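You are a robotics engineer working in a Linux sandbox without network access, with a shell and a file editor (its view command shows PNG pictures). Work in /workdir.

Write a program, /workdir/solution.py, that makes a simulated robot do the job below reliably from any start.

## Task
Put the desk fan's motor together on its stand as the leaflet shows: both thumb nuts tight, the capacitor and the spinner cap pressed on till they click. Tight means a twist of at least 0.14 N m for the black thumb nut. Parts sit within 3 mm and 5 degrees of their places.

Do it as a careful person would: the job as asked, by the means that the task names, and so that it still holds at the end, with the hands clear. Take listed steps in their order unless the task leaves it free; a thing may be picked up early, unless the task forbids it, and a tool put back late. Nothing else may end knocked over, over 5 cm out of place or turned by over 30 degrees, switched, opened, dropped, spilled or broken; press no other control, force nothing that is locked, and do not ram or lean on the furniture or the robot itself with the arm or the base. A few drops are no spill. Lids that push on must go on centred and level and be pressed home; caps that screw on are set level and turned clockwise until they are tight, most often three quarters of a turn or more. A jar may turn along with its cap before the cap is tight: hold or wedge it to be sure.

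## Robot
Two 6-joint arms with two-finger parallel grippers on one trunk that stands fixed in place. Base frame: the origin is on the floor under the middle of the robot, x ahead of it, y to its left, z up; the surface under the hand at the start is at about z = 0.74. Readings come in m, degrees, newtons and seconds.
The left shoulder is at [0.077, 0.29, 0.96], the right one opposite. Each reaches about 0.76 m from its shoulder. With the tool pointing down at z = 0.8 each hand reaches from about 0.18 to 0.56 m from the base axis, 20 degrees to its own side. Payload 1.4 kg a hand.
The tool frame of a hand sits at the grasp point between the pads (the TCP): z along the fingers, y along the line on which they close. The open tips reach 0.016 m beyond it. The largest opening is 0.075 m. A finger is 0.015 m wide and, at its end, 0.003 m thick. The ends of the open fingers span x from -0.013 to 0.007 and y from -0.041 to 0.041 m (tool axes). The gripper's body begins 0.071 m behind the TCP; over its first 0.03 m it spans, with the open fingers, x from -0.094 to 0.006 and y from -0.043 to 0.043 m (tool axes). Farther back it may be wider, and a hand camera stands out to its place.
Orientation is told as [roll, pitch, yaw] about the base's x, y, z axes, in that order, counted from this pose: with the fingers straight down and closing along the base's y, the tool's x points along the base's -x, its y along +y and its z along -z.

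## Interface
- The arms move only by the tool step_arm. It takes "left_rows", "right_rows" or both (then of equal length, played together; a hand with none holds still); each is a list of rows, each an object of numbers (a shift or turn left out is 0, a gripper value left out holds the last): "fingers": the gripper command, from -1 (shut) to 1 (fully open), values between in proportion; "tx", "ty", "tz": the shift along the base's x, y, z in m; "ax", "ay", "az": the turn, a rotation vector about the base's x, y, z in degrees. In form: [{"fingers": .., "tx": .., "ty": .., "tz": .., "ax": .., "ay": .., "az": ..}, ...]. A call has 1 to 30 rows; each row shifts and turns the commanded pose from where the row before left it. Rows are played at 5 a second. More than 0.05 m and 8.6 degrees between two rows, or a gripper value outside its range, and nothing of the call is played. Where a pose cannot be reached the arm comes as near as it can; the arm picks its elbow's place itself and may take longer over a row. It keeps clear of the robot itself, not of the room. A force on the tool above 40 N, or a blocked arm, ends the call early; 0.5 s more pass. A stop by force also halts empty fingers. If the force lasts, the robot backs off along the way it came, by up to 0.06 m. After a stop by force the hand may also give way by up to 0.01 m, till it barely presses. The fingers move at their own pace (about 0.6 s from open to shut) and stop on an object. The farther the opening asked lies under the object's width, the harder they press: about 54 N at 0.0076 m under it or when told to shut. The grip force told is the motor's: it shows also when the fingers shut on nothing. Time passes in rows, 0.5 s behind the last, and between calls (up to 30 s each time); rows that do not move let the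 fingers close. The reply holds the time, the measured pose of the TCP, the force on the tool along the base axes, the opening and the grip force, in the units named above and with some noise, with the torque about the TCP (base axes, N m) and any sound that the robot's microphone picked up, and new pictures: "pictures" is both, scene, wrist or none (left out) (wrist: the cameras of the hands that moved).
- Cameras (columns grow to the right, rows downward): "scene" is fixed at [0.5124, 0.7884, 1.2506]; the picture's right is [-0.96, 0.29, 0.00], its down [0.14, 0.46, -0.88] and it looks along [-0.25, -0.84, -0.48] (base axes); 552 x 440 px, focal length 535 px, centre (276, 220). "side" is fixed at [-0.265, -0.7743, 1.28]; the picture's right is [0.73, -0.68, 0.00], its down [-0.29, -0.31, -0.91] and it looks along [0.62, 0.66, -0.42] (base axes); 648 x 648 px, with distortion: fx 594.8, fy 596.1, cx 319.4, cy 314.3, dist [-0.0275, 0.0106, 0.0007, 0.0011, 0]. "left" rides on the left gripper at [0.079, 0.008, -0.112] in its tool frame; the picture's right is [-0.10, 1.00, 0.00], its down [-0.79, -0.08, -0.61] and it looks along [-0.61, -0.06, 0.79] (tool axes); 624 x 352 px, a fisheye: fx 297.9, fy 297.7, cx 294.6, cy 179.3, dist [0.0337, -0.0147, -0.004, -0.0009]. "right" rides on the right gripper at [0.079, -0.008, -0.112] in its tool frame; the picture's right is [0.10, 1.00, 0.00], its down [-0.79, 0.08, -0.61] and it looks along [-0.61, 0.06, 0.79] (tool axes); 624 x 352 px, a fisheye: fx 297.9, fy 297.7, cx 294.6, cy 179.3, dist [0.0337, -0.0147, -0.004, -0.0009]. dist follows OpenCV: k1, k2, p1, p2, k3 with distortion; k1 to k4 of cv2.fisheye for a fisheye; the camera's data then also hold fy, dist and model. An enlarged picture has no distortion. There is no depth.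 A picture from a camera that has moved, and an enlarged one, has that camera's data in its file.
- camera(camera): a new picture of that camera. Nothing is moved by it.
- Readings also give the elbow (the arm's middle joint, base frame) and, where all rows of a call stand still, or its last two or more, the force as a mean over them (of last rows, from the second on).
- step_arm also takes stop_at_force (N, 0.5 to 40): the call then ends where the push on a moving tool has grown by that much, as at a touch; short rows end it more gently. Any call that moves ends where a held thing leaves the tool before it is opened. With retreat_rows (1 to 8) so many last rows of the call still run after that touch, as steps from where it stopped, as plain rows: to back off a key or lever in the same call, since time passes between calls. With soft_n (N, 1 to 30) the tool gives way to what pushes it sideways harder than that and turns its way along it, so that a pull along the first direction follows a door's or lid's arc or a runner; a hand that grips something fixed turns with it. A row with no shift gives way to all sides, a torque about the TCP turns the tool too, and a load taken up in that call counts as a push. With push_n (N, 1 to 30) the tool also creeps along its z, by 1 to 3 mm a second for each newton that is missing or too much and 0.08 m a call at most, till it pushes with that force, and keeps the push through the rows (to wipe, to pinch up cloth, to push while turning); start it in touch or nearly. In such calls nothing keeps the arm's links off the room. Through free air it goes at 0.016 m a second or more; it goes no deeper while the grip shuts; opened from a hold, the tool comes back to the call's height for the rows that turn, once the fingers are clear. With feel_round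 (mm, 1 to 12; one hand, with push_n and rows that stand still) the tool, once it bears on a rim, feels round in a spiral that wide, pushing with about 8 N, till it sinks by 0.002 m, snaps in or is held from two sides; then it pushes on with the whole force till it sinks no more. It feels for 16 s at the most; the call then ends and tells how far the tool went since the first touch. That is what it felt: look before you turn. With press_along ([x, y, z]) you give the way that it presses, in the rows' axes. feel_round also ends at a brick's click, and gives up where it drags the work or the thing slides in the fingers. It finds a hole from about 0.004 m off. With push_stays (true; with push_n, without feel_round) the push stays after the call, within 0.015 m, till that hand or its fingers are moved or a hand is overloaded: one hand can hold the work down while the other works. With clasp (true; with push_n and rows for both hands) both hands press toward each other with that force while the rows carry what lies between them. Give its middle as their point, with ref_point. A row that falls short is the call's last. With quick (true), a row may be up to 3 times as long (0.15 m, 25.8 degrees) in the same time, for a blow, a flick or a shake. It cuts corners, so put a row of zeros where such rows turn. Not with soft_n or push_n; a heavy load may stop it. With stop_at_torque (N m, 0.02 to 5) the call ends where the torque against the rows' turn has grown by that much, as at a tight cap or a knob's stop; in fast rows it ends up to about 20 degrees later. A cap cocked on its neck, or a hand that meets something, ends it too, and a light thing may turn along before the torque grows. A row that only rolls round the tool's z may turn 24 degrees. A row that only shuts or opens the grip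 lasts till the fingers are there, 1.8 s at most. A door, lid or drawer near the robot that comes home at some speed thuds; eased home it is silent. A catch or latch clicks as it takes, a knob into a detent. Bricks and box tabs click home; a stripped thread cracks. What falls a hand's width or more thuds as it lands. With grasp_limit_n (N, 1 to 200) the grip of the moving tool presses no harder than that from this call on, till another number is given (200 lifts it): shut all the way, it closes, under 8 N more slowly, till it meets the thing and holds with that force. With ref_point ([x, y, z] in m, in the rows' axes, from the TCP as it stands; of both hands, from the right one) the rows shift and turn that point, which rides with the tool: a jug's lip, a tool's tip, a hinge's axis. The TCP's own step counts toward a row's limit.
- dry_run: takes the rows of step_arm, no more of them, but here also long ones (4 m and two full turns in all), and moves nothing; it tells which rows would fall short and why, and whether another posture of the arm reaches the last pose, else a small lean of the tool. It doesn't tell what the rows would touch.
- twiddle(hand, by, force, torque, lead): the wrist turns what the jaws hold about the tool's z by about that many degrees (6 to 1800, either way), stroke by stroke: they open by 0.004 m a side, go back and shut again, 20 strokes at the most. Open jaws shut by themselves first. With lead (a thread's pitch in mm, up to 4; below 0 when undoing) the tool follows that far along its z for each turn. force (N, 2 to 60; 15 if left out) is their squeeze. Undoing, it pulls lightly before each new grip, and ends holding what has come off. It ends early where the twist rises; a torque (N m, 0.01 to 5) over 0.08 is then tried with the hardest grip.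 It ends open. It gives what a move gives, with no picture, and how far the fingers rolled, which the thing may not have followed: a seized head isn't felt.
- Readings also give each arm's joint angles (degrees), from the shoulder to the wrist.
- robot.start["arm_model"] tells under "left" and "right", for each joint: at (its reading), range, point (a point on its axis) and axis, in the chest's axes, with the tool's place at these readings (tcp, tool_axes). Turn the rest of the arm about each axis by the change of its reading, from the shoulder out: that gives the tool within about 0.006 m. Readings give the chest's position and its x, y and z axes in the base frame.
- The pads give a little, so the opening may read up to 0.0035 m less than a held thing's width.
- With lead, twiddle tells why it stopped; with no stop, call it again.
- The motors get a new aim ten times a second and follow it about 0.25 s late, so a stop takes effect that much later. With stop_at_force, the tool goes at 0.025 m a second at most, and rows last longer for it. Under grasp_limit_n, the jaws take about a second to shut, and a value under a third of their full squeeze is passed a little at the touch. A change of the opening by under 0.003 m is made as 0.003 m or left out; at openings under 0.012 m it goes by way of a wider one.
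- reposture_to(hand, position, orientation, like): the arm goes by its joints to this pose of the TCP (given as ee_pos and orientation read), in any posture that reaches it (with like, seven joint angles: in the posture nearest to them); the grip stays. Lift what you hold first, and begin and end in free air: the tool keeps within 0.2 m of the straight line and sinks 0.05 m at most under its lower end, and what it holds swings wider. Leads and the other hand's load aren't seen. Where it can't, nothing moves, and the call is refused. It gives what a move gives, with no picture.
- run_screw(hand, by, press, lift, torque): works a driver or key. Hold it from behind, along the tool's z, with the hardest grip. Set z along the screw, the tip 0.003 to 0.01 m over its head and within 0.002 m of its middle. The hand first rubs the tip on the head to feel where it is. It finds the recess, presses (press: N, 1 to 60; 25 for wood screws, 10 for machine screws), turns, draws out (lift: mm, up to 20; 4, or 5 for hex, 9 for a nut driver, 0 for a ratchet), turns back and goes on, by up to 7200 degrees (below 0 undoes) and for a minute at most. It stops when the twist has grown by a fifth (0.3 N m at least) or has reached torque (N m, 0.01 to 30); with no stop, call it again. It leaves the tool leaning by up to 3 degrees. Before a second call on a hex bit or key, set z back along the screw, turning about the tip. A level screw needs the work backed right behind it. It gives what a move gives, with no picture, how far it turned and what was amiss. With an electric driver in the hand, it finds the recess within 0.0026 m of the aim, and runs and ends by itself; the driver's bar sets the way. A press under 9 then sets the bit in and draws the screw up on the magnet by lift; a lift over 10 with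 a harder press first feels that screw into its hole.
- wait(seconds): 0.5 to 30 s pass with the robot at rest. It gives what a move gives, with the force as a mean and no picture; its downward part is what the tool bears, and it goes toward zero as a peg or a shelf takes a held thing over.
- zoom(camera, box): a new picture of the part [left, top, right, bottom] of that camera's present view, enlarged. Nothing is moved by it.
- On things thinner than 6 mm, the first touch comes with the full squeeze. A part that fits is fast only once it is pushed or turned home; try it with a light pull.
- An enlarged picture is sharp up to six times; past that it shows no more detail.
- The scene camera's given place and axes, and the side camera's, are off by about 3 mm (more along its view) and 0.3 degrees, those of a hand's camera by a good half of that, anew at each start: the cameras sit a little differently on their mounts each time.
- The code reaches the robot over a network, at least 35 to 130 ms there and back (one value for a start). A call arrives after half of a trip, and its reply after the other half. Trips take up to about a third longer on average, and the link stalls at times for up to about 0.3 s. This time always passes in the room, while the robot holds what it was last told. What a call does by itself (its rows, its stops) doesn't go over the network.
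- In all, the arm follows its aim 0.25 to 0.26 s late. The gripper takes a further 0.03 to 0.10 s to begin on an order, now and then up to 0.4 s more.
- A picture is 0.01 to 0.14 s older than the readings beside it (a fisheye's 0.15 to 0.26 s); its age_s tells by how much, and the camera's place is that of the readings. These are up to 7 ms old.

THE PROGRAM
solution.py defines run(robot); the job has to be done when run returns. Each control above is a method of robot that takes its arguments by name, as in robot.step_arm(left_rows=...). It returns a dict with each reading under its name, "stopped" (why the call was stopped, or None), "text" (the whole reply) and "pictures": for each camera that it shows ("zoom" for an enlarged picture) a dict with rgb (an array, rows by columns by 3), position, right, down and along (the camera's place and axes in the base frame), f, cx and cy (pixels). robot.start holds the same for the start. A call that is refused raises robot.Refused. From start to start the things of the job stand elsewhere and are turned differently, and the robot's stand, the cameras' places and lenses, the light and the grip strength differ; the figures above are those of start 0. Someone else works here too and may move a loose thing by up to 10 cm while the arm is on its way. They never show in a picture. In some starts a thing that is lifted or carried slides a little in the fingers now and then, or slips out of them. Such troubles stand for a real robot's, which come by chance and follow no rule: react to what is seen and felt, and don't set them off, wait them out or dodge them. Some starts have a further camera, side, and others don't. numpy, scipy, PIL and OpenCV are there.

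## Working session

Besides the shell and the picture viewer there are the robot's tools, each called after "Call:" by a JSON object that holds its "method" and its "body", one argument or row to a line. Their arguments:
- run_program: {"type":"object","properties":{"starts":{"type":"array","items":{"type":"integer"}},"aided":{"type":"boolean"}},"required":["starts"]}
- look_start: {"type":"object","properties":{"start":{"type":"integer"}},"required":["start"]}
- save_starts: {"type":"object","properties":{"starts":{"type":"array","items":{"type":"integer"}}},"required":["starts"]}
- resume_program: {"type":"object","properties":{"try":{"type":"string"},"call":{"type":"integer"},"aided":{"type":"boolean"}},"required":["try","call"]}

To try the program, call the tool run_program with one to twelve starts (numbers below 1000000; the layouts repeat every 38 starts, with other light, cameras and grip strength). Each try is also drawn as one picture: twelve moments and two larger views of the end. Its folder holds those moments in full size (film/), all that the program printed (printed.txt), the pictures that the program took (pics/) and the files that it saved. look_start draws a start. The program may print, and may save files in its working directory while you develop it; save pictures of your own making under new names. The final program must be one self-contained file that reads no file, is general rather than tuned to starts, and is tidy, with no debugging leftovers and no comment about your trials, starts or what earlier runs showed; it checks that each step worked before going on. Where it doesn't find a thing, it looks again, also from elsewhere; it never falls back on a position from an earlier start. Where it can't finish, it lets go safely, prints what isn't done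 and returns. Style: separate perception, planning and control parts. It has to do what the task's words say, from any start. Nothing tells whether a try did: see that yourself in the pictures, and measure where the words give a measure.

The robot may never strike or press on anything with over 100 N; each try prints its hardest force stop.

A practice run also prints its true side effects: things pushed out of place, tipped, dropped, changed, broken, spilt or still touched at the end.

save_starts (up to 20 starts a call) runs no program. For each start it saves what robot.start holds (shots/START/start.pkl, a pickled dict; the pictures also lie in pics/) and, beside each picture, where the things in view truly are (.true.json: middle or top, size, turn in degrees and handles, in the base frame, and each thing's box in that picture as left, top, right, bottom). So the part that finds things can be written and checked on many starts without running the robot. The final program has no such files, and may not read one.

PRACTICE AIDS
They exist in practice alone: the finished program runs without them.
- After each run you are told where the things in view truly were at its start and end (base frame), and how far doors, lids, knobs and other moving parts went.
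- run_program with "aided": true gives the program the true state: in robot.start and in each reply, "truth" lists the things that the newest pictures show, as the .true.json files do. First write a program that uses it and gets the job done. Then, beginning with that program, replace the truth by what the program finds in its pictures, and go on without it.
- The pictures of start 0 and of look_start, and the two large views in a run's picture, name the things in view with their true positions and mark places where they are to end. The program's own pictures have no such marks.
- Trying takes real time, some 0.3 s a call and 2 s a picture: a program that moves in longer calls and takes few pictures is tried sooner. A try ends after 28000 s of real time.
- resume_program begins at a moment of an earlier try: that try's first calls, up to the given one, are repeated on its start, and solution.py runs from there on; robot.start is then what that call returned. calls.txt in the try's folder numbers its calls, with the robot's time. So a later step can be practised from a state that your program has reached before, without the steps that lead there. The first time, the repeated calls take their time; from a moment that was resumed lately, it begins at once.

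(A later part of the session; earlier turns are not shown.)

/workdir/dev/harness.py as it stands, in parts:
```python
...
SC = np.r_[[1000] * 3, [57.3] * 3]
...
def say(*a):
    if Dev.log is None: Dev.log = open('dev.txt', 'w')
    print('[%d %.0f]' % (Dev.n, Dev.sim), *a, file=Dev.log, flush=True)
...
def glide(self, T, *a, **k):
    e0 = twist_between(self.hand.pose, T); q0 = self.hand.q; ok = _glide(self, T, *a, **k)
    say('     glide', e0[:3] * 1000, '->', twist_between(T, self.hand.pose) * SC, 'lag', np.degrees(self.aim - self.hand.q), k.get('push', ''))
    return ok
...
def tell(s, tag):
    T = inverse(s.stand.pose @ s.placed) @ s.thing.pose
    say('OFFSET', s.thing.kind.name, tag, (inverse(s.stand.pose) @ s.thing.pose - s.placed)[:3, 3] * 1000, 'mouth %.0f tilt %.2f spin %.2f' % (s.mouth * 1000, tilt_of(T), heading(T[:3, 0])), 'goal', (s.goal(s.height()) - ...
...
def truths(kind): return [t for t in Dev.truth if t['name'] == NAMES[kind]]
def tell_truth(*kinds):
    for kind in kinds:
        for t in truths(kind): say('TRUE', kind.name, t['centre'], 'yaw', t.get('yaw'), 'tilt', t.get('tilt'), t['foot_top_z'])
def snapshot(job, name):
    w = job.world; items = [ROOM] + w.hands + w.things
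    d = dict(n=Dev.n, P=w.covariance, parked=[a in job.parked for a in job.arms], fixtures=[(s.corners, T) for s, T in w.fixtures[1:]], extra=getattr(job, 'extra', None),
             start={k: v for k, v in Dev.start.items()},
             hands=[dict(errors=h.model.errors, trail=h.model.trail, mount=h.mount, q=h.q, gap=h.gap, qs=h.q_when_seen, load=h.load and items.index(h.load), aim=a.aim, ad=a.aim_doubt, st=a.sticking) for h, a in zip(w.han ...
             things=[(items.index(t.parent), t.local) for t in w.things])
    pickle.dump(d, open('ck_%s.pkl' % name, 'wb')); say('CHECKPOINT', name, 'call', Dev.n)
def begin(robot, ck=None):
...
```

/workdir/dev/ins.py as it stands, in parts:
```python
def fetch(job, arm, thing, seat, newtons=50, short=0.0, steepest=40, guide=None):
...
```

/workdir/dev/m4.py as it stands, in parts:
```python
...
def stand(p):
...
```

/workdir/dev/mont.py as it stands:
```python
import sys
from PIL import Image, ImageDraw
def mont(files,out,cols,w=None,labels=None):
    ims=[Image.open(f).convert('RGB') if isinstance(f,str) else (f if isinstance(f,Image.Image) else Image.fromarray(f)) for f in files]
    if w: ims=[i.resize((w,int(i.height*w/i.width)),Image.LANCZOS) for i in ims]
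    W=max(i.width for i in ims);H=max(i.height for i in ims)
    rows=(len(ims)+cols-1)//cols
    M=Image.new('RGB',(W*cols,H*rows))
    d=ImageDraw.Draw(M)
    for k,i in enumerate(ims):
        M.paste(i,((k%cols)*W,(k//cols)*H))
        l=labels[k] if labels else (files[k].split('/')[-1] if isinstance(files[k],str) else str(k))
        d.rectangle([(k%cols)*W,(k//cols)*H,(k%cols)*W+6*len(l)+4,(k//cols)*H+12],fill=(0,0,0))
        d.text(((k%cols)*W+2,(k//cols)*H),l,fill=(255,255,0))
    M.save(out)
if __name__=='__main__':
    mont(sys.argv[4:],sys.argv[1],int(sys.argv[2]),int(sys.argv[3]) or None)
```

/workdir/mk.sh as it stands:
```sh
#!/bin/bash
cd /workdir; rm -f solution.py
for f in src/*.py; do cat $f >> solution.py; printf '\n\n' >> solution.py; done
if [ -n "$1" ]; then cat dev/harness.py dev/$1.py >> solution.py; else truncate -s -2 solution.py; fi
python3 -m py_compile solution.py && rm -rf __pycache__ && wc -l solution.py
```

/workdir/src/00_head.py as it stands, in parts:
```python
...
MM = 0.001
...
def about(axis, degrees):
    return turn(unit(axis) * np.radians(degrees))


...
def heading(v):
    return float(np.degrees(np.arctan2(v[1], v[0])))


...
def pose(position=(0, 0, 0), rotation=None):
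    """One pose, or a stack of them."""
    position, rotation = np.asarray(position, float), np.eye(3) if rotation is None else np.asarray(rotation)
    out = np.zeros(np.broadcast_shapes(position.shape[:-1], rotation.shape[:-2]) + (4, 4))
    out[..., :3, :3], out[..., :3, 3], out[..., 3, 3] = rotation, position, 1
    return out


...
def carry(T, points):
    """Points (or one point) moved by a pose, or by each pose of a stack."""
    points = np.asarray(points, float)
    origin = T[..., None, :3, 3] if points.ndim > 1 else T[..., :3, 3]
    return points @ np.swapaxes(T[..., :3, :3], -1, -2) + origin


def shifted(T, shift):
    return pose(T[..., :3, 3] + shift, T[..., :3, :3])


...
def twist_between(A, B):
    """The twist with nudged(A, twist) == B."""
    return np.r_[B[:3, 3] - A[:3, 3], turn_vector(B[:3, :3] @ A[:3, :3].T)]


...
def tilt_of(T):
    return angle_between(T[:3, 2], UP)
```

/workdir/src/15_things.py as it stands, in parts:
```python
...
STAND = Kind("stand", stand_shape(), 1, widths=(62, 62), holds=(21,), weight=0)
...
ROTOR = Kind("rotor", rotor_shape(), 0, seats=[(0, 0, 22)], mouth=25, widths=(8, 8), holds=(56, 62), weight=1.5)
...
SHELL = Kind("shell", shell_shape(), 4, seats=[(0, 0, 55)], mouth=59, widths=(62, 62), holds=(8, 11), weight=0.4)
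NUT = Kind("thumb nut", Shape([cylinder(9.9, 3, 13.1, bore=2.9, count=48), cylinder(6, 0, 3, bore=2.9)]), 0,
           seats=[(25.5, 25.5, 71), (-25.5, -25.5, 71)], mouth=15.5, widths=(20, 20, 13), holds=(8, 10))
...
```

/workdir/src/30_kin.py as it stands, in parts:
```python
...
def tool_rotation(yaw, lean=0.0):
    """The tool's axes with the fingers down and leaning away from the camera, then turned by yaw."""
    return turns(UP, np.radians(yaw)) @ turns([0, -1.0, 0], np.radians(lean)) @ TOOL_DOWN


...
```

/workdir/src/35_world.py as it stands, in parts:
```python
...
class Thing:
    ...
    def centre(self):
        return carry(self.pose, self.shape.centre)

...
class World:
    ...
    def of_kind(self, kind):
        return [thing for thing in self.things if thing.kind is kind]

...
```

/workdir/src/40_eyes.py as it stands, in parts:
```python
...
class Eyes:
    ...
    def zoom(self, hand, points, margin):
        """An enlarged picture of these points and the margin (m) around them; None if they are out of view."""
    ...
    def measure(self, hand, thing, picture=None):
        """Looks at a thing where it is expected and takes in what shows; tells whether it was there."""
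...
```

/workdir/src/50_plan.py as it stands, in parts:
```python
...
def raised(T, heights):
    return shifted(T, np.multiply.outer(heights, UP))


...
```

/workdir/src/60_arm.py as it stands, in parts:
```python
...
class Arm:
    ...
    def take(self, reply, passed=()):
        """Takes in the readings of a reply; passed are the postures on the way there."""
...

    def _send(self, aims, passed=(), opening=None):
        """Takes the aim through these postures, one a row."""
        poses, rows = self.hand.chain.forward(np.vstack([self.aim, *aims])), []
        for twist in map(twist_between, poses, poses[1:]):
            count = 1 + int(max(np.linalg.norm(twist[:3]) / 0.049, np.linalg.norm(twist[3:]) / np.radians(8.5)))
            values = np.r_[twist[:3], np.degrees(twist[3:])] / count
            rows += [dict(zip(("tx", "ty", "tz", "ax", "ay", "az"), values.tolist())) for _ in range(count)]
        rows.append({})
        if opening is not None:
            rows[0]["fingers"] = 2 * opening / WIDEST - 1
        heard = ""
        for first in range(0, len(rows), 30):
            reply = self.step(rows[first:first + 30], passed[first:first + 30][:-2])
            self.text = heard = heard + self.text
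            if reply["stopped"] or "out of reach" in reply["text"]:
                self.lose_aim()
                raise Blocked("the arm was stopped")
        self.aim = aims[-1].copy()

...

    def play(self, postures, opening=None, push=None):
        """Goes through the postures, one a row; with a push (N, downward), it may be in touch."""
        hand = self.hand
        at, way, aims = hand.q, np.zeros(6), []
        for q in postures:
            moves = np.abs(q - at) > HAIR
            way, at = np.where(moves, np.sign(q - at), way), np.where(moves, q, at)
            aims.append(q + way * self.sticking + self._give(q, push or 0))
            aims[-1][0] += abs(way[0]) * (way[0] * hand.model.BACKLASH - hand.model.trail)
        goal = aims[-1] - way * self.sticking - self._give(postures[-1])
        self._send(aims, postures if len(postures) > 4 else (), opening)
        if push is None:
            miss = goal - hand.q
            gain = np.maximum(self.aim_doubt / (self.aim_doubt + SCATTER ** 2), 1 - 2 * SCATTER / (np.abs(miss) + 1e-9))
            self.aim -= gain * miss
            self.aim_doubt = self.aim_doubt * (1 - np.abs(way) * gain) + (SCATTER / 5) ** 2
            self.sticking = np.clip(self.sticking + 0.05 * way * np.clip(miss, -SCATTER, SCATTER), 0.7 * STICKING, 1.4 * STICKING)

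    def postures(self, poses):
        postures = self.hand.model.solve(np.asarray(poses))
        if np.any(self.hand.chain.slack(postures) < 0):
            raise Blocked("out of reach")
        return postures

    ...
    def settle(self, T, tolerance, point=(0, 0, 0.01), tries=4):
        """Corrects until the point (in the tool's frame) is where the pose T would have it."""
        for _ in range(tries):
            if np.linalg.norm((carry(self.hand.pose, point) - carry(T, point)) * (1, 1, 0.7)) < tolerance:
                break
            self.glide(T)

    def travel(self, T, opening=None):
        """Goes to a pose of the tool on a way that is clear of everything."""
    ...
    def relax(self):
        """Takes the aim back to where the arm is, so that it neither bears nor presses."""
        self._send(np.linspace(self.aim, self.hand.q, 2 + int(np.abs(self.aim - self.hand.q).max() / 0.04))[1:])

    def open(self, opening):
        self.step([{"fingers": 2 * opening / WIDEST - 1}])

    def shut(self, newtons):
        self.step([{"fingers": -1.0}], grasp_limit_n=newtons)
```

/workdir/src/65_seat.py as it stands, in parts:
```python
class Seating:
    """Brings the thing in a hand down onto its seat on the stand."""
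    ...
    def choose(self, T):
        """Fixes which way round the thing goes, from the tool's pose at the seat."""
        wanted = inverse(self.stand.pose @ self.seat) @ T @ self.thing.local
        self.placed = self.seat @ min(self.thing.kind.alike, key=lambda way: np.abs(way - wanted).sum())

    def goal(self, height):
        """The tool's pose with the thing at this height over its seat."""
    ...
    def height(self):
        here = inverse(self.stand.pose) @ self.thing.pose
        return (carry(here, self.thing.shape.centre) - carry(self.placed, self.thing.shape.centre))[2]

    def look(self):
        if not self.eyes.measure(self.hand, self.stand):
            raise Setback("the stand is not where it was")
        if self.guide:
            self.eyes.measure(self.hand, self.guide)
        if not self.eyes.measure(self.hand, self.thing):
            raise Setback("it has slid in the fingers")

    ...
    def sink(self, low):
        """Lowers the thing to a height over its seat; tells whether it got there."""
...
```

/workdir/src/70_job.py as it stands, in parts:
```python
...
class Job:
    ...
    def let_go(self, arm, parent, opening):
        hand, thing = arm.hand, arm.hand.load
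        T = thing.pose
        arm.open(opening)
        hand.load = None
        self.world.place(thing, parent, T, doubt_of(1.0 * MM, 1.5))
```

View /workdir/v/a.png

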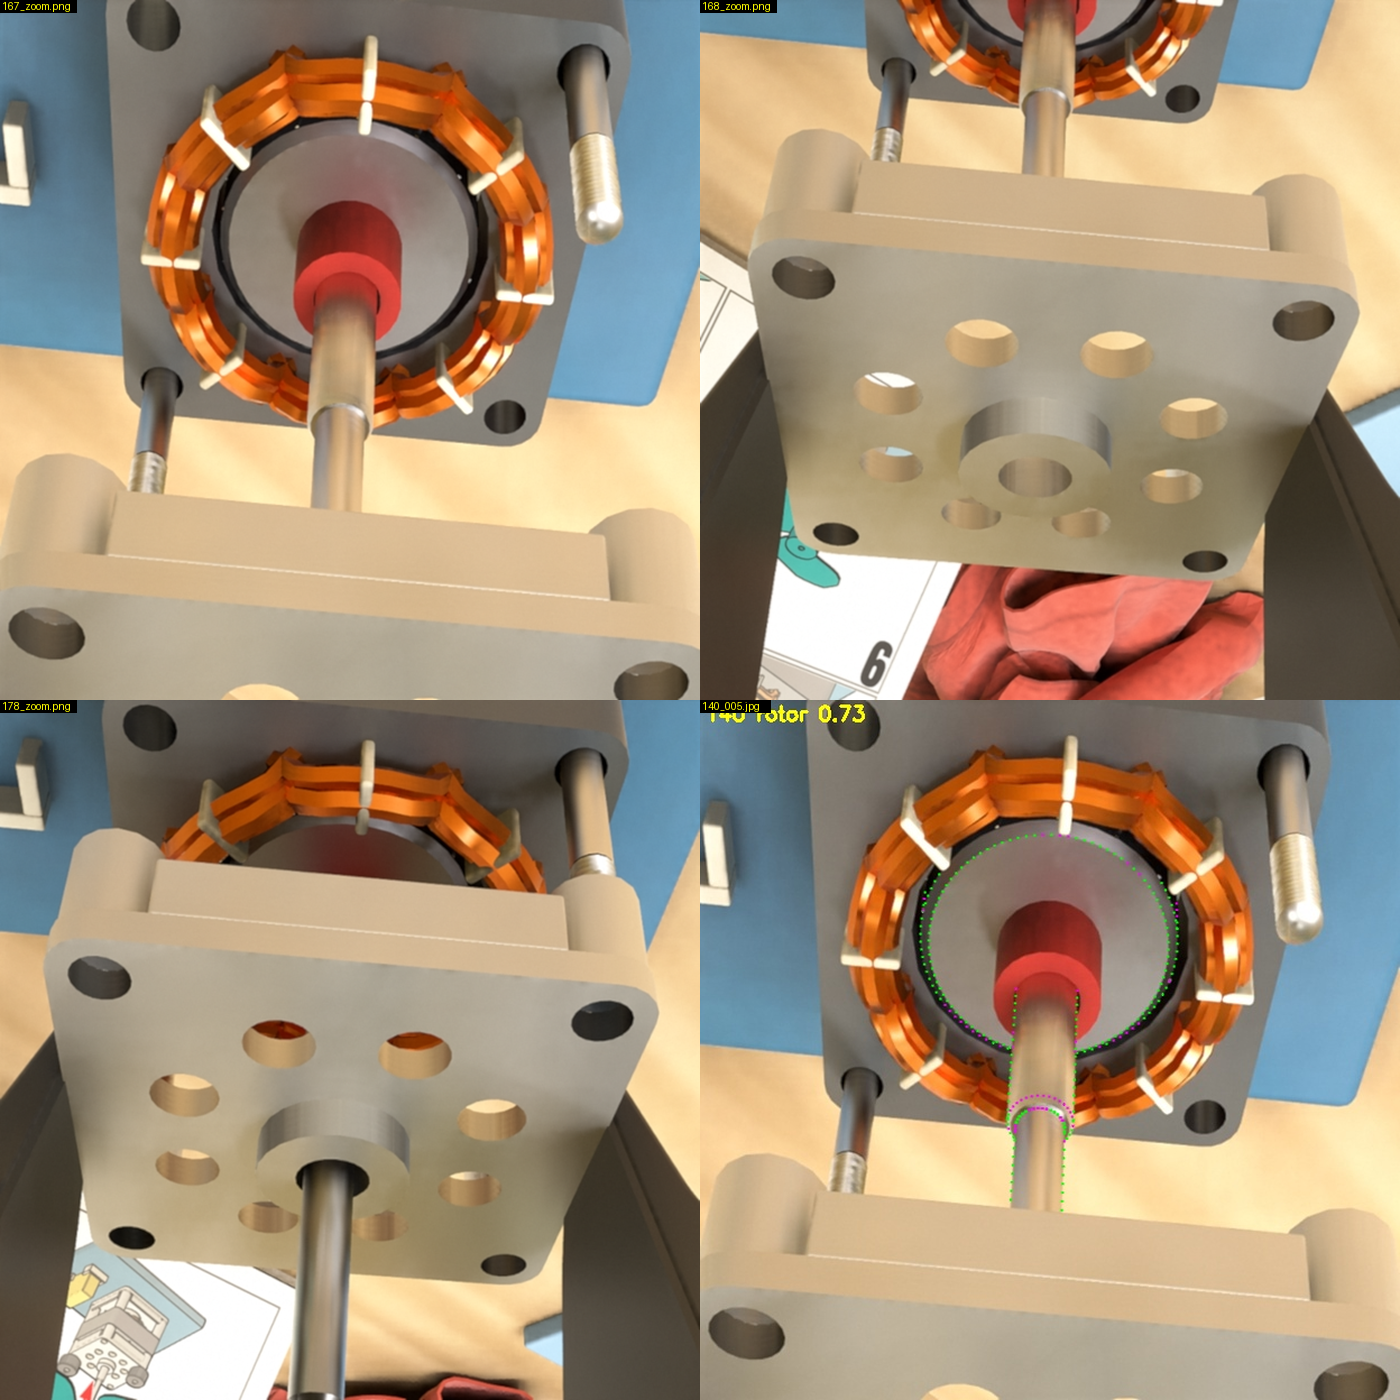

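```bash
cd /workdir && cat > dev/x3.py <<'E'
exec(open('/workdir/dev/ins.py').read())
@guarded
def run(robot):
    job = begin(robot, '/workdir/runs/019_start31/ck_shell_step.pkl'); w, e, P = job.world, job.eyes, job.planner; L, R = job.arms
    one = lambda k: w.of_kind(k)[0]; rng = np.random.default_rng(0)
    s = Seating(R, e, SHELL.seats[0], None); s.choose(R.hand.pose); h0 = 0.0228
    def pecks():
        ps = []
        for k in range(6):
            d = np.r_[rng.normal(size=2) * 0.8 * MM, 0]
            ps += [shifted(s.goal(h0 + z * MM), d) for z in (1.5, 1.5, -1, -3, -3.5)]
        R.play(R.postures(ps[:29]), push=0)
    def stir():
        n = np.arange(28); c = (1.0 + 0.07 * n) * MM * np.exp(0.9j * n + 6j * rng.random())
        R.play(R.postures(shifted(s.goal(h0 - 1.2 * MM), np.c_[c.real, c.imag, 0 * n])), push=0)
    def wobble(deg, push):
        T = s.goal(h0 - 0.5 * MM); c = carry(w.stand.pose, (0, 0, 0.088)); a0 = 6 * rng.random()
        ps = [pose(c, about((np.cos(a0 + 0.55 * k), np.sin(a0 + 0.55 * k), 0), deg * min(1, (k + 1) / 3, (26 - k) / 3))) @ pose(-c) @ T for k in range(27)]
        R.play(R.postures(ps + [raised(T, -2 * MM)]), push=push)
    ways = dict(wob4=lambda: wobble(4, 1.0), pecks=pecks, stir=stir, wob7=lambda: wobble(7, 1.5))
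    for trial in range(16):
        name = list(ways)[trial % 4]; n = 0
        while s.height() > h0 - 2 * MM and n < 4:
            ways[name](); n += 1
        say('RESULT', name, n, s.height() < h0 - 2 * MM, '%.1f' % (s.height() * 1000))
        R.glide(s.goal(0.037), push=0); a = rng.uniform(0, 6.3)
        R.glide(shifted(s.goal(0.037), 0.007 * np.array([np.cos(a), np.sin(a), 0])), push=0); R.glide(s.goal(0.037), push=0); R.glide(s.goal(0.035), push=0)
        if trial % 4 == 3: s.guide = one(ROTOR); e.measure(R.hand, w.stand); e.measure(R.hand, s.guide); e.measure(R.hand, s.thing); say('ROTOR', carry(s.guide.local, (0, 0, 0.069)) * 1000, tilt_of(s.guide.local)); s.guide = None
        s.sink(0.026); R.glide(s.goal(h0 - 3 * MM), 2 * MM, push=0.3)
E
./mk.sh x3; grep CHECK runs/019_start31/dev.txt
```

```text
1720 solution.py
[145 266] CHECKPOINT shell_step call 145
```

Call:
{"method": "resume_program", "body": {
  "try": "019_start31",
  "call": 145,
  "aided": true
}}

```text
start 31: the program ran to its end; ended at 432 s after 116 calls; force stops 0; side effects: fan shell is still touched; picture: runs/020_start31/film.png
truly, at the start (base frame, m): blue motor stand middle [0.446, 0.037, 0.783], turned -47.0 degrees; bronze bush middle [0.429, 0.322, 0.756], turned 159.0 degrees; wound stator middle [0.335, -0.134, 0.765], turned 160.0 degrees; rotor with its shaft middle [0.51, 0.324, 0.804], turned -87.0 degrees; red fibre collar middle [0.521, 0.268, 0.753], turned -105.0 degrees; front motor shell middle [0.281, -0.337, 0.755], turned -72.0 degrees; teal fan blade middle [0.462, -0.237, 0.761], turned -95.0 degrees; black thumb nut middle [0.256, 0.371, 0.746], turned -121.0 degrees; black thumb nut middle [0.289, 0.269, 0.754], turned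 44.0 degrees; yellow run capacitor middle [0.334, 0.266, 0.755], turned -30.0 degrees; white spinner cap middle [0.405, 0.366, 0.758], turned -146.0 degrees; small fan parts board middle [0.415, 0.319, 0.752], turned -87.0 degrees; large fan parts board middle [0.418, -0.225, 0.744], turned -95.0 degrees; fan motor leaflet middle [0.686, -0.016, 0.873], turned -89.0 degrees; red t-shirt middle [0.691, 0.339, 0.772], its own corners (two of the hem, then the upper outer ends) [[0.687, 0.418, 0.741], [0.695, 0.346, 0.741], [0.593, 0.29, 0.741], [0.768, 0.394, 0.741]], the middle of its top edge [0.669, 0.256, 0.745], 20% lying open
truly, at the end (base frame, m): blue motor stand middle [0.446, 0.037, 0.783], turned -47.0 degrees; wound stator middle [0.437, 0.046, 0.786], turned 133.0 degrees; rotor with its shaft middle [0.437, 0.046, 0.814], turned -123.0 degrees; red fibre collar middle [0.437, 0.046, 0.8], turned 56.0 degrees; front motor shell middle [0.437, 0.046, 0.822], turned 43.0 degrees; teal fan blade middle [0.462, -0.237, 0.761], turned -95.0 degrees; black thumb nut middle [0.256, 0.371, 0.746], turned -121.0 degrees; black thumb nut middle [0.289, 0.269, 0.754], turned 44.0 degrees; yellow run capacitor middle [0.333, 0.266, 0.755], turned -99.0 degrees; white spinner cap middle [0.404, 0.366, 0.758], turned -146.0 degrees; fan motor leaflet middle [0.686, -0.016, 0.873], turned -89.0 degrees; large fan parts board middle [0.418, -0.225, 0.744], turned -95.0 degrees; small fan parts board middle [0.414, 0.32, 0.752], turned -87.0 degrees; red t-shirt middle [0.691, 0.339, 0.772], its own corners (two of the hem, then the upper outer ends) [[0.687, 0.418, 0.741], [0.695, 0.346, 0.741], [0.593, 0.29, 0.741], [0.768, 0.394, 0.741]], the middle of its top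 edge [0.669, 0.256, 0.745], 20% lying open
calls 261 sim 432.2 real 553 cpu 14
```

```bash
cd /workdir && grep -E "RESULT|ROTOR|Error|SETBACK" runs/020_start31/dev.txt | cut -c1-130
```

```text
[146 272] RESULT wob4 1 True 16.7
[153 286] RESULT pecks 1 True 17.4
[161 305] RESULT stir 2 True 16.3
[168 318] RESULT wob7 1 True 6.3
[175 323] ROTOR [ 0.29  0.5  91.05] 0.16726868199350017
[177 327] RESULT wob4 0 True 17.5
[184 341] RESULT pecks 1 True 14.4
[191 354] RESULT stir 1 True 18.3
[197 360] RESULT wob7 0 True 17.1
[204 365] ROTOR [ 0.33  0.41 91.03] 0.16307260049496888
[207 375] RESULT wob4 1 True 18.0
[213 382] RESULT pecks 0 True 18.9
[219 389] RESULT stir 0 True 16.6
[225 396] RESULT wob7 0 True 18.9
[232 400] ROTOR [ 0.37  0.33 91.  ] 0.17198406048857592
[234 403] RESULT wob4 0 True 17.8
[240 410] RESULT pecks 0 True 16.2
[246 417] RESULT stir 0 True 16.9
[252 424] RESULT wob7 0 True 16.9
[259 428] ROTOR [ 0.41  0.26 91.  ] 0.18490765966123296
```

```bash
cd /workdir && cat > dev/x3.py <<'E'
exec(open('/workdir/dev/ins.py').read())
@guarded
def run(robot):
    job = begin(robot, '/workdir/runs/017_start31/ck_after_shell.pkl'); w, e, P = job.world, job.eyes, job.planner; L, R = job.arms
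    one = lambda k: w.of_kind(k)[0]; h = L.hand
    nut = min(w.of_kind(NUT), key=lambda t: t.centre[1])
    seat = min(NUT.seats, key=lambda T: np.linalg.norm((w.stand.pose @ T)[:2, 3] - h.base[:2]))
    s = fetch(job, L, nut, seat, steepest=3)
    say('heading', heading(h.pose[:3, 0]), 'goal', heading(s.goal(0)[:3, 0]), 'to shaft', heading(w.stand.pose[:3, 3] - s.goal(0)[:3, 3]), np.degrees(L.postures(s.goal(0.015))))
    L.travel(s.goal(s.mouth + 14 * MM)); s.look(); L.glide(s.goal(s.mouth + 3 * MM), 6 * MM); L.settle(s.goal(s.mouth + 3 * MM), 1.1 * MM, nut.local[:3, 3], 3)
    s.sink(s.mouth - 6 * MM); tell(s, 'on'); e.measure(h, nut); e.measure(h, w.stand); tell(s, 'on'); snapshot(job, 'nut_on'); L.relax()
    for k in range(4):
        r = L.take(job.robot.twiddle(hand='left', by=360, force=15, torque=0.2, lead=1.0)); say(np.degrees(h.q), heading(h.pose[:3, 0])); tell(s, 'twiddled'); tell_truth(NUT, STAND)
        e.zoom(h, [carry(w.stand.pose @ seat, (0, 0, 0.01))], 0.025); tell_truth(NUT)
E
./mk.sh x3
```

```text
1705 solution.py
```

Call:
{"method": "resume_program", "body": {
  "try": "017_start31",
  "call": 199,
  "aided": true
}}

```text
start 31: the program ran to its end; ended at 498 s after 30 calls; force stops 0; side effects: fan rotor is still touched; fan nut1 is still touched; picture: runs/021_start31/film.png
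truly, at the start (base frame, m): blue motor stand middle [0.446, 0.037, 0.783], turned -47.0 degrees; bronze bush middle [0.429, 0.322, 0.756], turned 159.0 degrees; wound stator middle [0.335, -0.134, 0.765], turned 160.0 degrees; rotor with its shaft middle [0.51, 0.324, 0.804], turned -87.0 degrees; red fibre collar middle [0.521, 0.268, 0.753], turned -105.0 degrees; front motor shell middle [0.281, -0.337, 0.755], turned -72.0 degrees; teal fan blade middle [0.462, -0.237, 0.761], turned -95.0 degrees; black thumb nut middle [0.256, 0.371, 0.746], turned -121.0 degrees; black thumb nut middle [0.289, 0.269, 0.754], turned 44.0 degrees; yellow run capacitor middle [0.334, 0.266, 0.755], turned -30.0 degrees; white spinner cap middle [0.405, 0.366, 0.758], turned -146.0 degrees; small fan parts board middle [0.415, 0.319, 0.752], turned -87.0 degrees; large fan parts board middle [0.418, -0.225, 0.744], turned -95.0 degrees; fan motor leaflet middle [0.686, -0.016, 0.873], turned -89.0 degrees; red t-shirt middle [0.691, 0.339, 0.772], its own corners (two of the hem, then the upper outer ends) [[0.687, 0.418, 0.741], [0.695, 0.346, 0.741], [0.593, 0.29, 0.741], [0.768, 0.394, 0.741]], the middle of its top edge [0.669, 0.256, 0.745], 20% lying open
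truly, at the end (base frame, m): blue motor stand middle [0.446, 0.037, 0.783], turned -47.0 degrees; wound stator middle [0.437, 0.046, 0.786], turned 133.0 degrees; rotor with its shaft middle [0.436, 0.045, 0.815], turned -122.0 degrees; red fibre collar middle [0.437, 0.046, 0.801], turned 57.0 degrees; front motor shell middle [0.436, 0.045, 0.806], turned 43.0 degrees; teal fan blade middle [0.462, -0.237, 0.761], turned -95.0 degrees; black thumb nut middle [0.256, 0.371, 0.746], turned -121.0 degrees; black thumb nut middle [0.401, 0.048, 0.822], turned 20.0 degrees; yellow run capacitor middle [0.333, 0.266, 0.755], turned -89.0 degrees; white spinner cap middle [0.404, 0.366, 0.758], turned -146.0 degrees; fan motor leaflet middle [0.686, -0.016, 0.873], turned -89.0 degrees; small fan parts board middle [0.414, 0.32, 0.752], turned -87.0 degrees; large fan parts board middle [0.418, -0.225, 0.744], turned -95.0 degrees; mug middle [0.07, -0.61, 0.847], turned 110.0 degrees; red t-shirt middle [0.691, 0.339, 0.772], its own corners (two of the hem, then the upper outer ends) [[0.687, 0.418, 0.741], [0.695, 0.346, 0.741], [0.593, 0.29, 0.741], [0.768, 0.394, 0.741]], the middle of its top edge [0.669, 0.256, 0.745], 20% lying open; green water bowl middle [-0.02, -0.73, 0.828], turned 90.0 degrees
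calls 229 sim 498.0 real 565 cpu 13
```

```bash
cd /workdir && sed -n '/grasp thumb/,$p' runs/021_start31/dev.txt | grep -v glide | cut -c1-480; python3 dev/mont.py v/a.png 3 500 $(ls runs/021_start31/pics/*zoom.png | tail -6)
```

```text
[207 384] grasp thumb nut 2.784753259503801 0.05233577534832029 [ 0.33  0.   17.3 ]
[208 386]    step l 6  [290.5 267.6 806. ] F [-0.2, 0.3, -1.2] M [0.0, -0.03, 0.02] g 18.5  
[209 386] match thumb nut score 0.70 share 0.93 inn [-0.28  0.03 -0.8   0.14  0.32  0.35] sd [1.2 0.5 1.  1.5 3.  1.5] t 0.3
[209 386] heading 177.79213349177525 goal -176.13860125846534 to shaft -2.2134003876477086 [31.38 48.66 66.88 66.39 87.49 36.48]
[210 390]    step l 10  [401.7  50.  859.8] F [-4.2, 2.9, -0.7] M [0.0, -0.06, -0.01] g 18.5  
[211 390] match stand score 0.67 share 0.49 inn [ 0.52 -0.52 -1.71  0.2  -1.16 -0.08] sd [0.93 0.89 0.5  0.15 0.16 0.15] t 0.4
[212 390] match thumb nut score 0.70 share 0.95 inn [ 0.21 -0.01 -0.34  0.04 -0.05  0.56] sd [0.43 0.11 0.65 0.46 0.46 1.5 ] t 0.4
[212 390] OFFSET thumb nut after look [ 0.36  0.29 30.58] mouth 16 tilt 0.29 spin 0.01 goal [-0.55  0.04]
[213 393]    step l 4  [399.6  49.8 846.1] F [0.6, 0.4, -0.8] M [0.0, 0.01, -0.03] g 18.5  
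[214 394]    step l 2  [401.9  49.8 848.5] F [-0.1, 0.2, -1.5] M [-0.03, 0.03, -0.05] g 18.5  
[214 394] OFFSET thumb nut before sink [ 0.69 -0.04 19.37] mouth 16 tilt 0.20 spin -0.10 goal [-0.38  0.51]
[215 395]    step l 3  [403.2  49.2 844.4] F [2.3, -0.9, 4.5] M [0.06, -0.01, 0.0] g 18.5  
[216 396]    step l 2  [403.   48.9 844.4] F [2.5, -1.6, 4.5] M [0.07, -0.04, -0.02] g 18.5  
[216 396] OFFSET thumb nut before stir [ 2.19  0.48 15.31] mouth 16 tilt 0.55 spin -0.15 goal [-1.69  1.21]
[217 402]    step l 29  [401.1  49.1 841.4] F [-3.2, 3.8, -0.8] M [-0.08, -0.02, -0.04] g 18.5  
[217 402] OFFSET thumb nut after stir [ 0.57 -0.31 12.22] mouth 16 tilt 0.27 spin 0.01 goal [-0.16  0.55]
[218 404]    step l 2  [401.7  49.9 836.4] F [-1.0, -0.5, 1.1] M [-0.03, 0.04, -0.03] g 18.5  
[218 404] OFFSET thumb nut after sink [0.42 0.5  7.2 ] mouth 16 tilt 0.04 spin -0.03 goal [-0.66 -0.02]
[218 404] OFFSET thumb nut on [0.42 0.5  7.2 ] mouth 16 tilt 0.04 spin -0.03 goal [-0.66 -0.02]
[219 404] match thumb nut score 0.68 share 0.93 inn [ 0.06  0.   -0.1   0.01  0.03  0.24] sd [0.36 0.08 0.54 0.33 0.33 1.5 ] t 0.4
[220 404] match stand score 0.68 share 0.45 inn [ 2.13 -0.38 -0.91  0.15 -1.01 -0.02] sd [0.57 0.52 0.38 0.11 0.11 0.12] t 0.4
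[220 404] OFFSET thumb nut on [-0.2  -0.28  7.45] mouth 16 tilt 0.32 spin -0.02 goal [0.25 0.08]
[220 404] CHECKPOINT nut_on call 220
[221 406]    step l 2  [402.   49.6 836.9] F [4.0, -1.7, -1.0] M [-0.03, 0.07, -0.04] g 18.5  
[222 425]    twid l 0 {'hand': 'left', 'by': 360, 'force': 15, 'torque': 0.2, 'lead': 1.0} [402.2  49.7 840.7] F [2.5, -1.1, -1.3] M [-0.01, 0.03, 0.01] g 50.4 the twist at the wrist rose to the torque asked for ['fingers rolled: 20.0', 'strokes: 2', 'stopped: the twist at the wrist rose to the torque asked for']
[222 425] [33.58 51.28 63.06 67.5  86.98 13.59] 159.07288357806334
[222 425] OFFSET thumb nut twiddled [ 0.34  0.32 11.91] mouth 16 tilt 0.76 spin -24.77 goal [-0.62  0.16]
[222 425] TRUE thumb nut [0.256, 0.371, 0.746] yaw -121.0 tilt 0 [0.74, 0.753]
[222 425] TRUE thumb nut [0.401, 0.047, 0.822] yaw 11.0 tilt 0 [0.816, 0.829]
[222 425] TRUE stand [0.446, 0.037, 0.783] yaw -47.0 tilt 0 [0.74, 0.826]
[223 425] TRUE thumb nut [0.256, 0.371, 0.746] yaw -121.0 tilt 0 [0.74, 0.753]
[223 425] TRUE thumb nut [0.401, 0.047, 0.822] yaw 11.0 tilt 0 [0.816, 0.829]
[224 470]    twid l 0 {'hand': 'left', 'by': 360, 'force': 15, 'torque': 0.2, 'lead': 1.0} [400.4  51.5 839.1] F [0.7, 0.4, -0.4] M [-0.03, 0.03, 0.01] g 74.5 the twist at the wrist rose to the torque asked for ['fingers rolled: 1.0', 'strokes: 2', 'stopped: the twist at the wrist rose to the torque asked for']
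[224 470] [33.5  50.9  64.18 66.96 86.94 13.6 ] 159.03060739251495
[224 470] OFFSET thumb nut twiddled [-1.58 -0.52  9.82] mouth 16 tilt 0.75 spin -24.82 goal [ 1.28 -0.64]
[224 470] TRUE thumb nut [0.256, 0.371, 0.746] yaw -121.0 tilt 0 [0.74, 0.753]
[224 470] TRUE thumb nut [0.401, 0.047, 0.822] yaw 2.0 tilt 0 [0.816, 0.829]
[224 470] TRUE stand [0.446, 0.037, 0.783] yaw -47.0 tilt 0 [0.74, 0.826]
[225 470] TRUE thumb nut [0.256, 0.371, 0.746] yaw -121.0 tilt 0 [0.74, 0.753]
[225 470] TRUE thumb nut [0.401, 0.047, 0.822] yaw 2.0 tilt 0 [0.816, 0.829]
[226 496]    twid l 0 {'hand': 'left', 'by': 360, 'force': 15, 'torque': 0.2, 'lead': 1.0} [405.1  55.5 840.4] F [-1.1, 1.7, -1.5] M [-0.07, 0.08, 0.21] g 33.3 the grip shut on nothing ['fingers rolled: 0.0', 'strokes: 1', 'stopped: the grip shut on nothing']
[226 496] [ 35.24  51.13  63.17  67.53  86.71 -12.07] 131.71097275864287
[226 496] OFFSET thumb nut twiddled [-0.72  6.36 11.79] mouth 16 tilt 0.85 spin -52.14 goal [-4.15 -4.52]
[226 496] TRUE thumb nut [0.256, 0.371, 0.746] yaw -121.0 tilt 0 [0.74, 0.753]
[226 496] TRUE thumb nut [0.401, 0.047, 0.822] yaw 15.0 tilt 0 [0.816, 0.829]
[226 496] TRUE stand [0.446, 0.037, 0.783] yaw -47.0 tilt 0 [0.74, 0.826]
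[227 496] TRUE thumb nut [0.256, 0.371, 0.746] yaw -121.0 tilt 0 [0.74, 0.753]
[227 496] TRUE thumb nut [0.401, 0.047, 0.822] yaw 15.0 tilt 0 [0.816, 0.829]
[228 498]    twid l 0 {'hand': 'left', 'by': 360, 'force': 15, 'torque': 0.2, 'lead': 1.0} [405.2  55.4 840.5] F [-3.9, 4.8, -1.3] M [-0.11, 0.17, 0.22] g 32.0 the jaws are shut, and hold nothing ['fingers rolled: 0.0', 'strokes: 0', 'stopped: the jaws are shut, and hold nothing']
[228 498] [ 35.    51.24  62.97  67.65  86.29 -11.22] 132.5540069782239
[228 498] OFFSET thumb nut twiddled [-0.03  4.49 11.62] mouth 16 tilt 1.22 spin -51.30 goal [-3.32 -2.85]
[228 498] TRUE thumb nut [0.256, 0.371, 0.746] yaw -121.0 tilt 0 [0.74, 0.753]
[228 498] TRUE thumb nut [0.401, 0.048, 0.822] yaw 20.0 tilt 1 [0.816, 0.829]
[228 498] TRUE stand [0.446, 0.037, 0.783] yaw -47.0 tilt 0 [0.74, 0.826]
[229 498] TRUE thumb nut [0.256, 0.371, 0.746] yaw -121.0 tilt 0 [0.74, 0.753]
[229 498] TRUE thumb nut [0.401, 0.048, 0.822] yaw 20.0 tilt 1 [0.816, 0.829]
```

View /workdir/v/a.png

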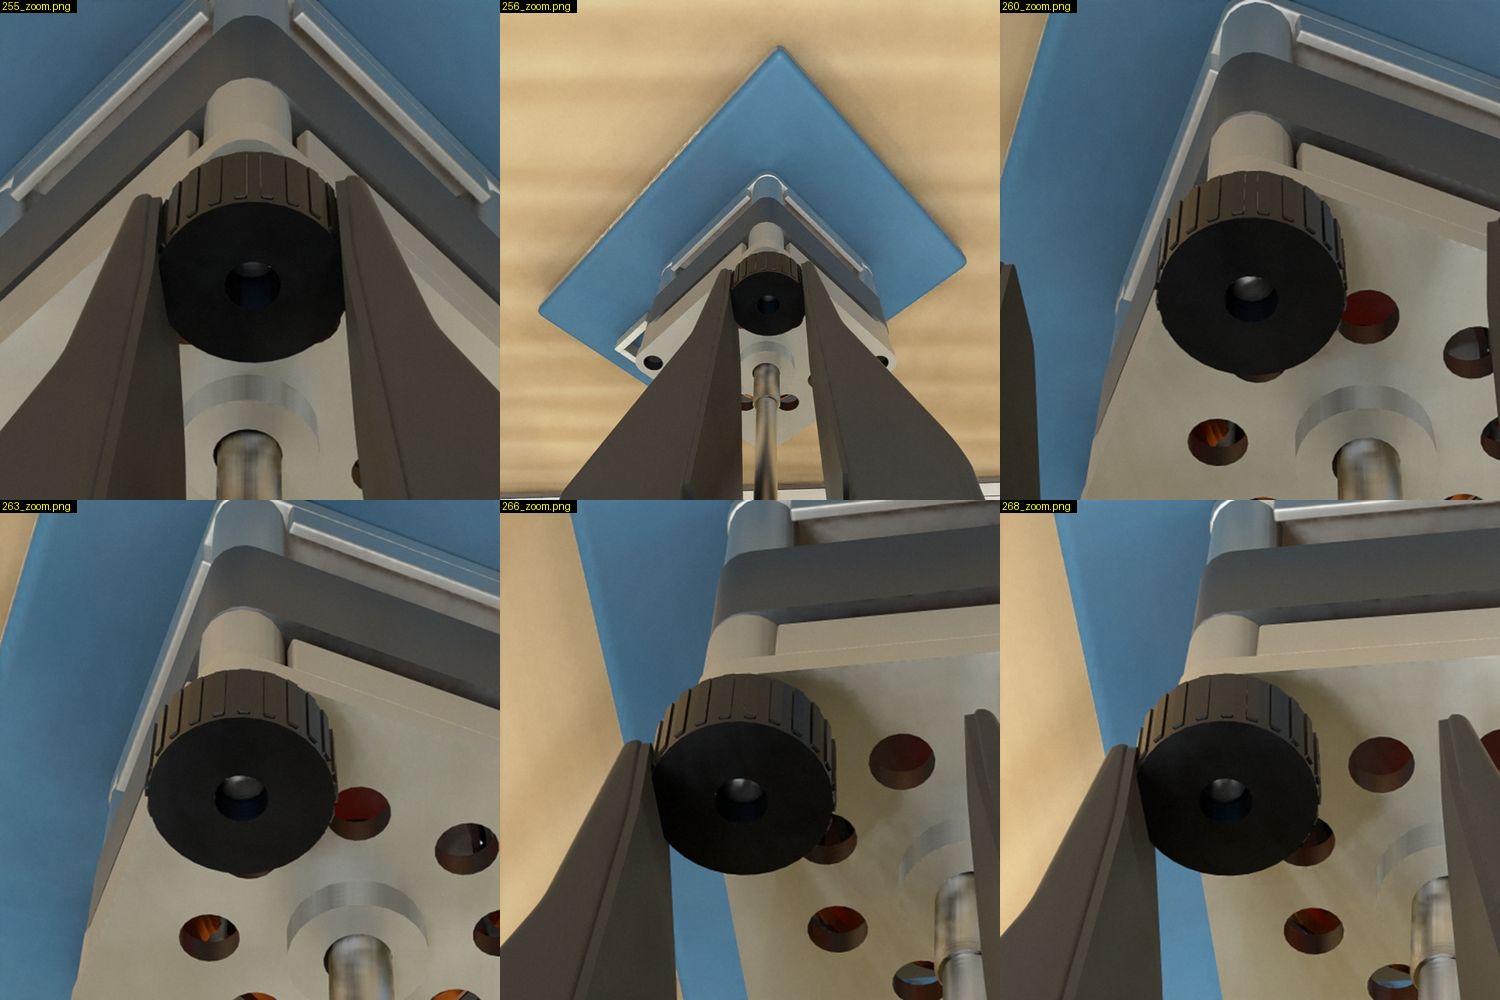

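```bash
cd /workdir && python3 - <<'E'
p='src/60_arm.py'; s=open(p).read()
s=s.replace('''    def _send(self, aims, passed=(), opening=None):''','''    def _send(self, aims, passed=(), opening=None, quick=False):''')
s=s.replace('''            count = 1 + int(max(np.linalg.norm(twist[:3]) / 0.049, np.linalg.norm(twist[3:]) / np.radians(8.5)))
''','''            size = max(np.linalg.norm(twist[:3]) / 0.049, np.linalg.norm(twist[3:]) / np.radians(8.5))
            count = 1 + int(size / (3 if quick else 1))
''')
s=s.replace("passed[first:first + 30][:-2])","passed[first:first + 30][:-2], **({'quick': True} if quick else {}))")
s=s.replace("def play(self, postures, opening=None, push=None):","def play(self, postures, opening=None, push=None, quick=False):")
s=s.replace("postures if len(postures) > 4 else (), opening)","postures if len(postures) > 4 else (), opening, quick)")
open(p,'w').write(s)
E
cat > dev/x3.py <<'E'
exec(open('/workdir/dev/ins.py').read())
@guarded
def run(robot):
    job = begin(robot, '/workdir/runs/021_start31/ck_nut_on.pkl'); w, e, P = job.world, job.eyes, job.planner; L, R = job.arms
    h = L.hand; nut = h.load; seat = min(NUT.seats, key=lambda T: np.linalg.norm((w.stand.pose @ T)[:2, 3] - h.base[:2]))
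    L.relax(); job.let_go(L, w.stand, 0.028); L.glide(raised(h.pose, 0.07))
    def at(a, z): R_ = tool_rotation(a); return pose(carry(w.stand.pose @ seat, (0, 0, z + 0.008)) - R_ @ (0.001, 0, 0.010), R_)
    arc = np.arange(-58, -150, -11.25); L.travel(at(arc[0], 0.04)); e.measure(h, w.stand); e.measure(h, nut); z = 0.005
    L.glide(at(arc[0], z)); L.settle(at(arc[0], z), 0.001); snapshot(job, 'nut_ready')
    for k in range(34):
        L.shut(15); L.play(L.postures([at(a, z) for a in arc[1:]]), push=0.7, quick=True)
        t = min(truths(NUT), key=lambda t: np.linalg.norm(np.array(t['centre']) - nut.centre))
        say('STROKE', k, t['yaw'], t['foot_top_z'], 'stand', truths(STAND)[0]['yaw'], 'off', twist_between(at(arc[-1], z), h.pose) * SC, 'lag', np.degrees(L.aim - h.q), 'gap', h.gap)
        z = t['foot_top_z'][0] - 0.811
        L.open(0.028); L.play(L.postures([at(a, z) for a in arc[-2::-1]]), quick=True)
        say('BACK', twist_between(at(arc[0], z), h.pose) * SC)
        if k % 4 == 0: e.measure(h, nut); say('NUT', nut.local[:3, 3] * 1000)
E
./mk.sh x3
```

```text
1709 solution.py
```

Call:
{"method": "resume_program", "body": {
  "try": "021_start31",
  "call": 220,
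  "aided": true
}}

```text
start 31: the program ran to its end; ended at 665 s after 153 calls; force stops 0; side effects: fan shell is still touched; fan rotor is still touched; picture: runs/022_start31/film.png
truly, at the start (base frame, m): blue motor stand middle [0.446, 0.037, 0.783], turned -47.0 degrees; bronze bush middle [0.429, 0.322, 0.756], turned 159.0 degrees; wound stator middle [0.335, -0.134, 0.765], turned 160.0 degrees; rotor with its shaft middle [0.51, 0.324, 0.804], turned -87.0 degrees; red fibre collar middle [0.521, 0.268, 0.753], turned -105.0 degrees; front motor shell middle [0.281, -0.337, 0.755], turned -72.0 degrees; teal fan blade middle [0.462, -0.237, 0.761], turned -95.0 degrees; black thumb nut middle [0.256, 0.371, 0.746], turned -121.0 degrees; black thumb nut middle [0.289, 0.269, 0.754], turned 44.0 degrees; yellow run capacitor middle [0.334, 0.266, 0.755], turned -30.0 degrees; white spinner cap middle [0.405, 0.366, 0.758], turned -146.0 degrees; small fan parts board middle [0.415, 0.319, 0.752], turned -87.0 degrees; large fan parts board middle [0.418, -0.225, 0.744], turned -95.0 degrees; fan motor leaflet middle [0.686, -0.016, 0.873], turned -89.0 degrees; red t-shirt middle [0.691, 0.339, 0.772], its own corners (two of the hem, then the upper outer ends) [[0.687, 0.418, 0.741], [0.695, 0.346, 0.741], [0.593, 0.29, 0.741], [0.768, 0.394, 0.741]], the middle of its top edge [0.669, 0.256, 0.745], 20% lying open
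truly, at the end (base frame, m): blue motor stand middle [0.446, 0.037, 0.783], turned -47.0 degrees; wound stator middle [0.437, 0.046, 0.786], turned 133.0 degrees; rotor with its shaft middle [0.437, 0.046, 0.815], turned -126.0 degrees; front motor shell middle [0.437, 0.046, 0.805], turned 43.0 degrees; teal fan blade middle [0.462, -0.237, 0.761], turned -95.0 degrees; black thumb nut middle [0.256, 0.371, 0.746], turned -121.0 degrees; black thumb nut middle [0.401, 0.047, 0.817], turned -8.0 degrees; yellow run capacitor middle [0.333, 0.266, 0.755], turned -89.0 degrees; white spinner cap middle [0.404, 0.366, 0.758], turned -146.0 degrees; large fan parts board middle [0.418, -0.225, 0.744], turned -95.0 degrees; fan motor leaflet middle [0.686, -0.016, 0.873], turned -89.0 degrees; small fan parts board middle [0.414, 0.32, 0.752], turned -87.0 degrees; mug middle [0.07, -0.61, 0.847], turned 110.0 degrees; red t-shirt middle [0.691, 0.339, 0.772], its own corners (two of the hem, then the upper outer ends) [[0.687, 0.418, 0.741], [0.695, 0.346, 0.741], [0.593, 0.29, 0.741], [0.768, 0.394, 0.741]], the middle of its top edge [0.669, 0.256, 0.745], 20% lying open; green water bowl middle [-0.02, -0.73, 0.828], turned 90.0 degrees
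calls 373 sim 665.0 real 819 cpu 13
```

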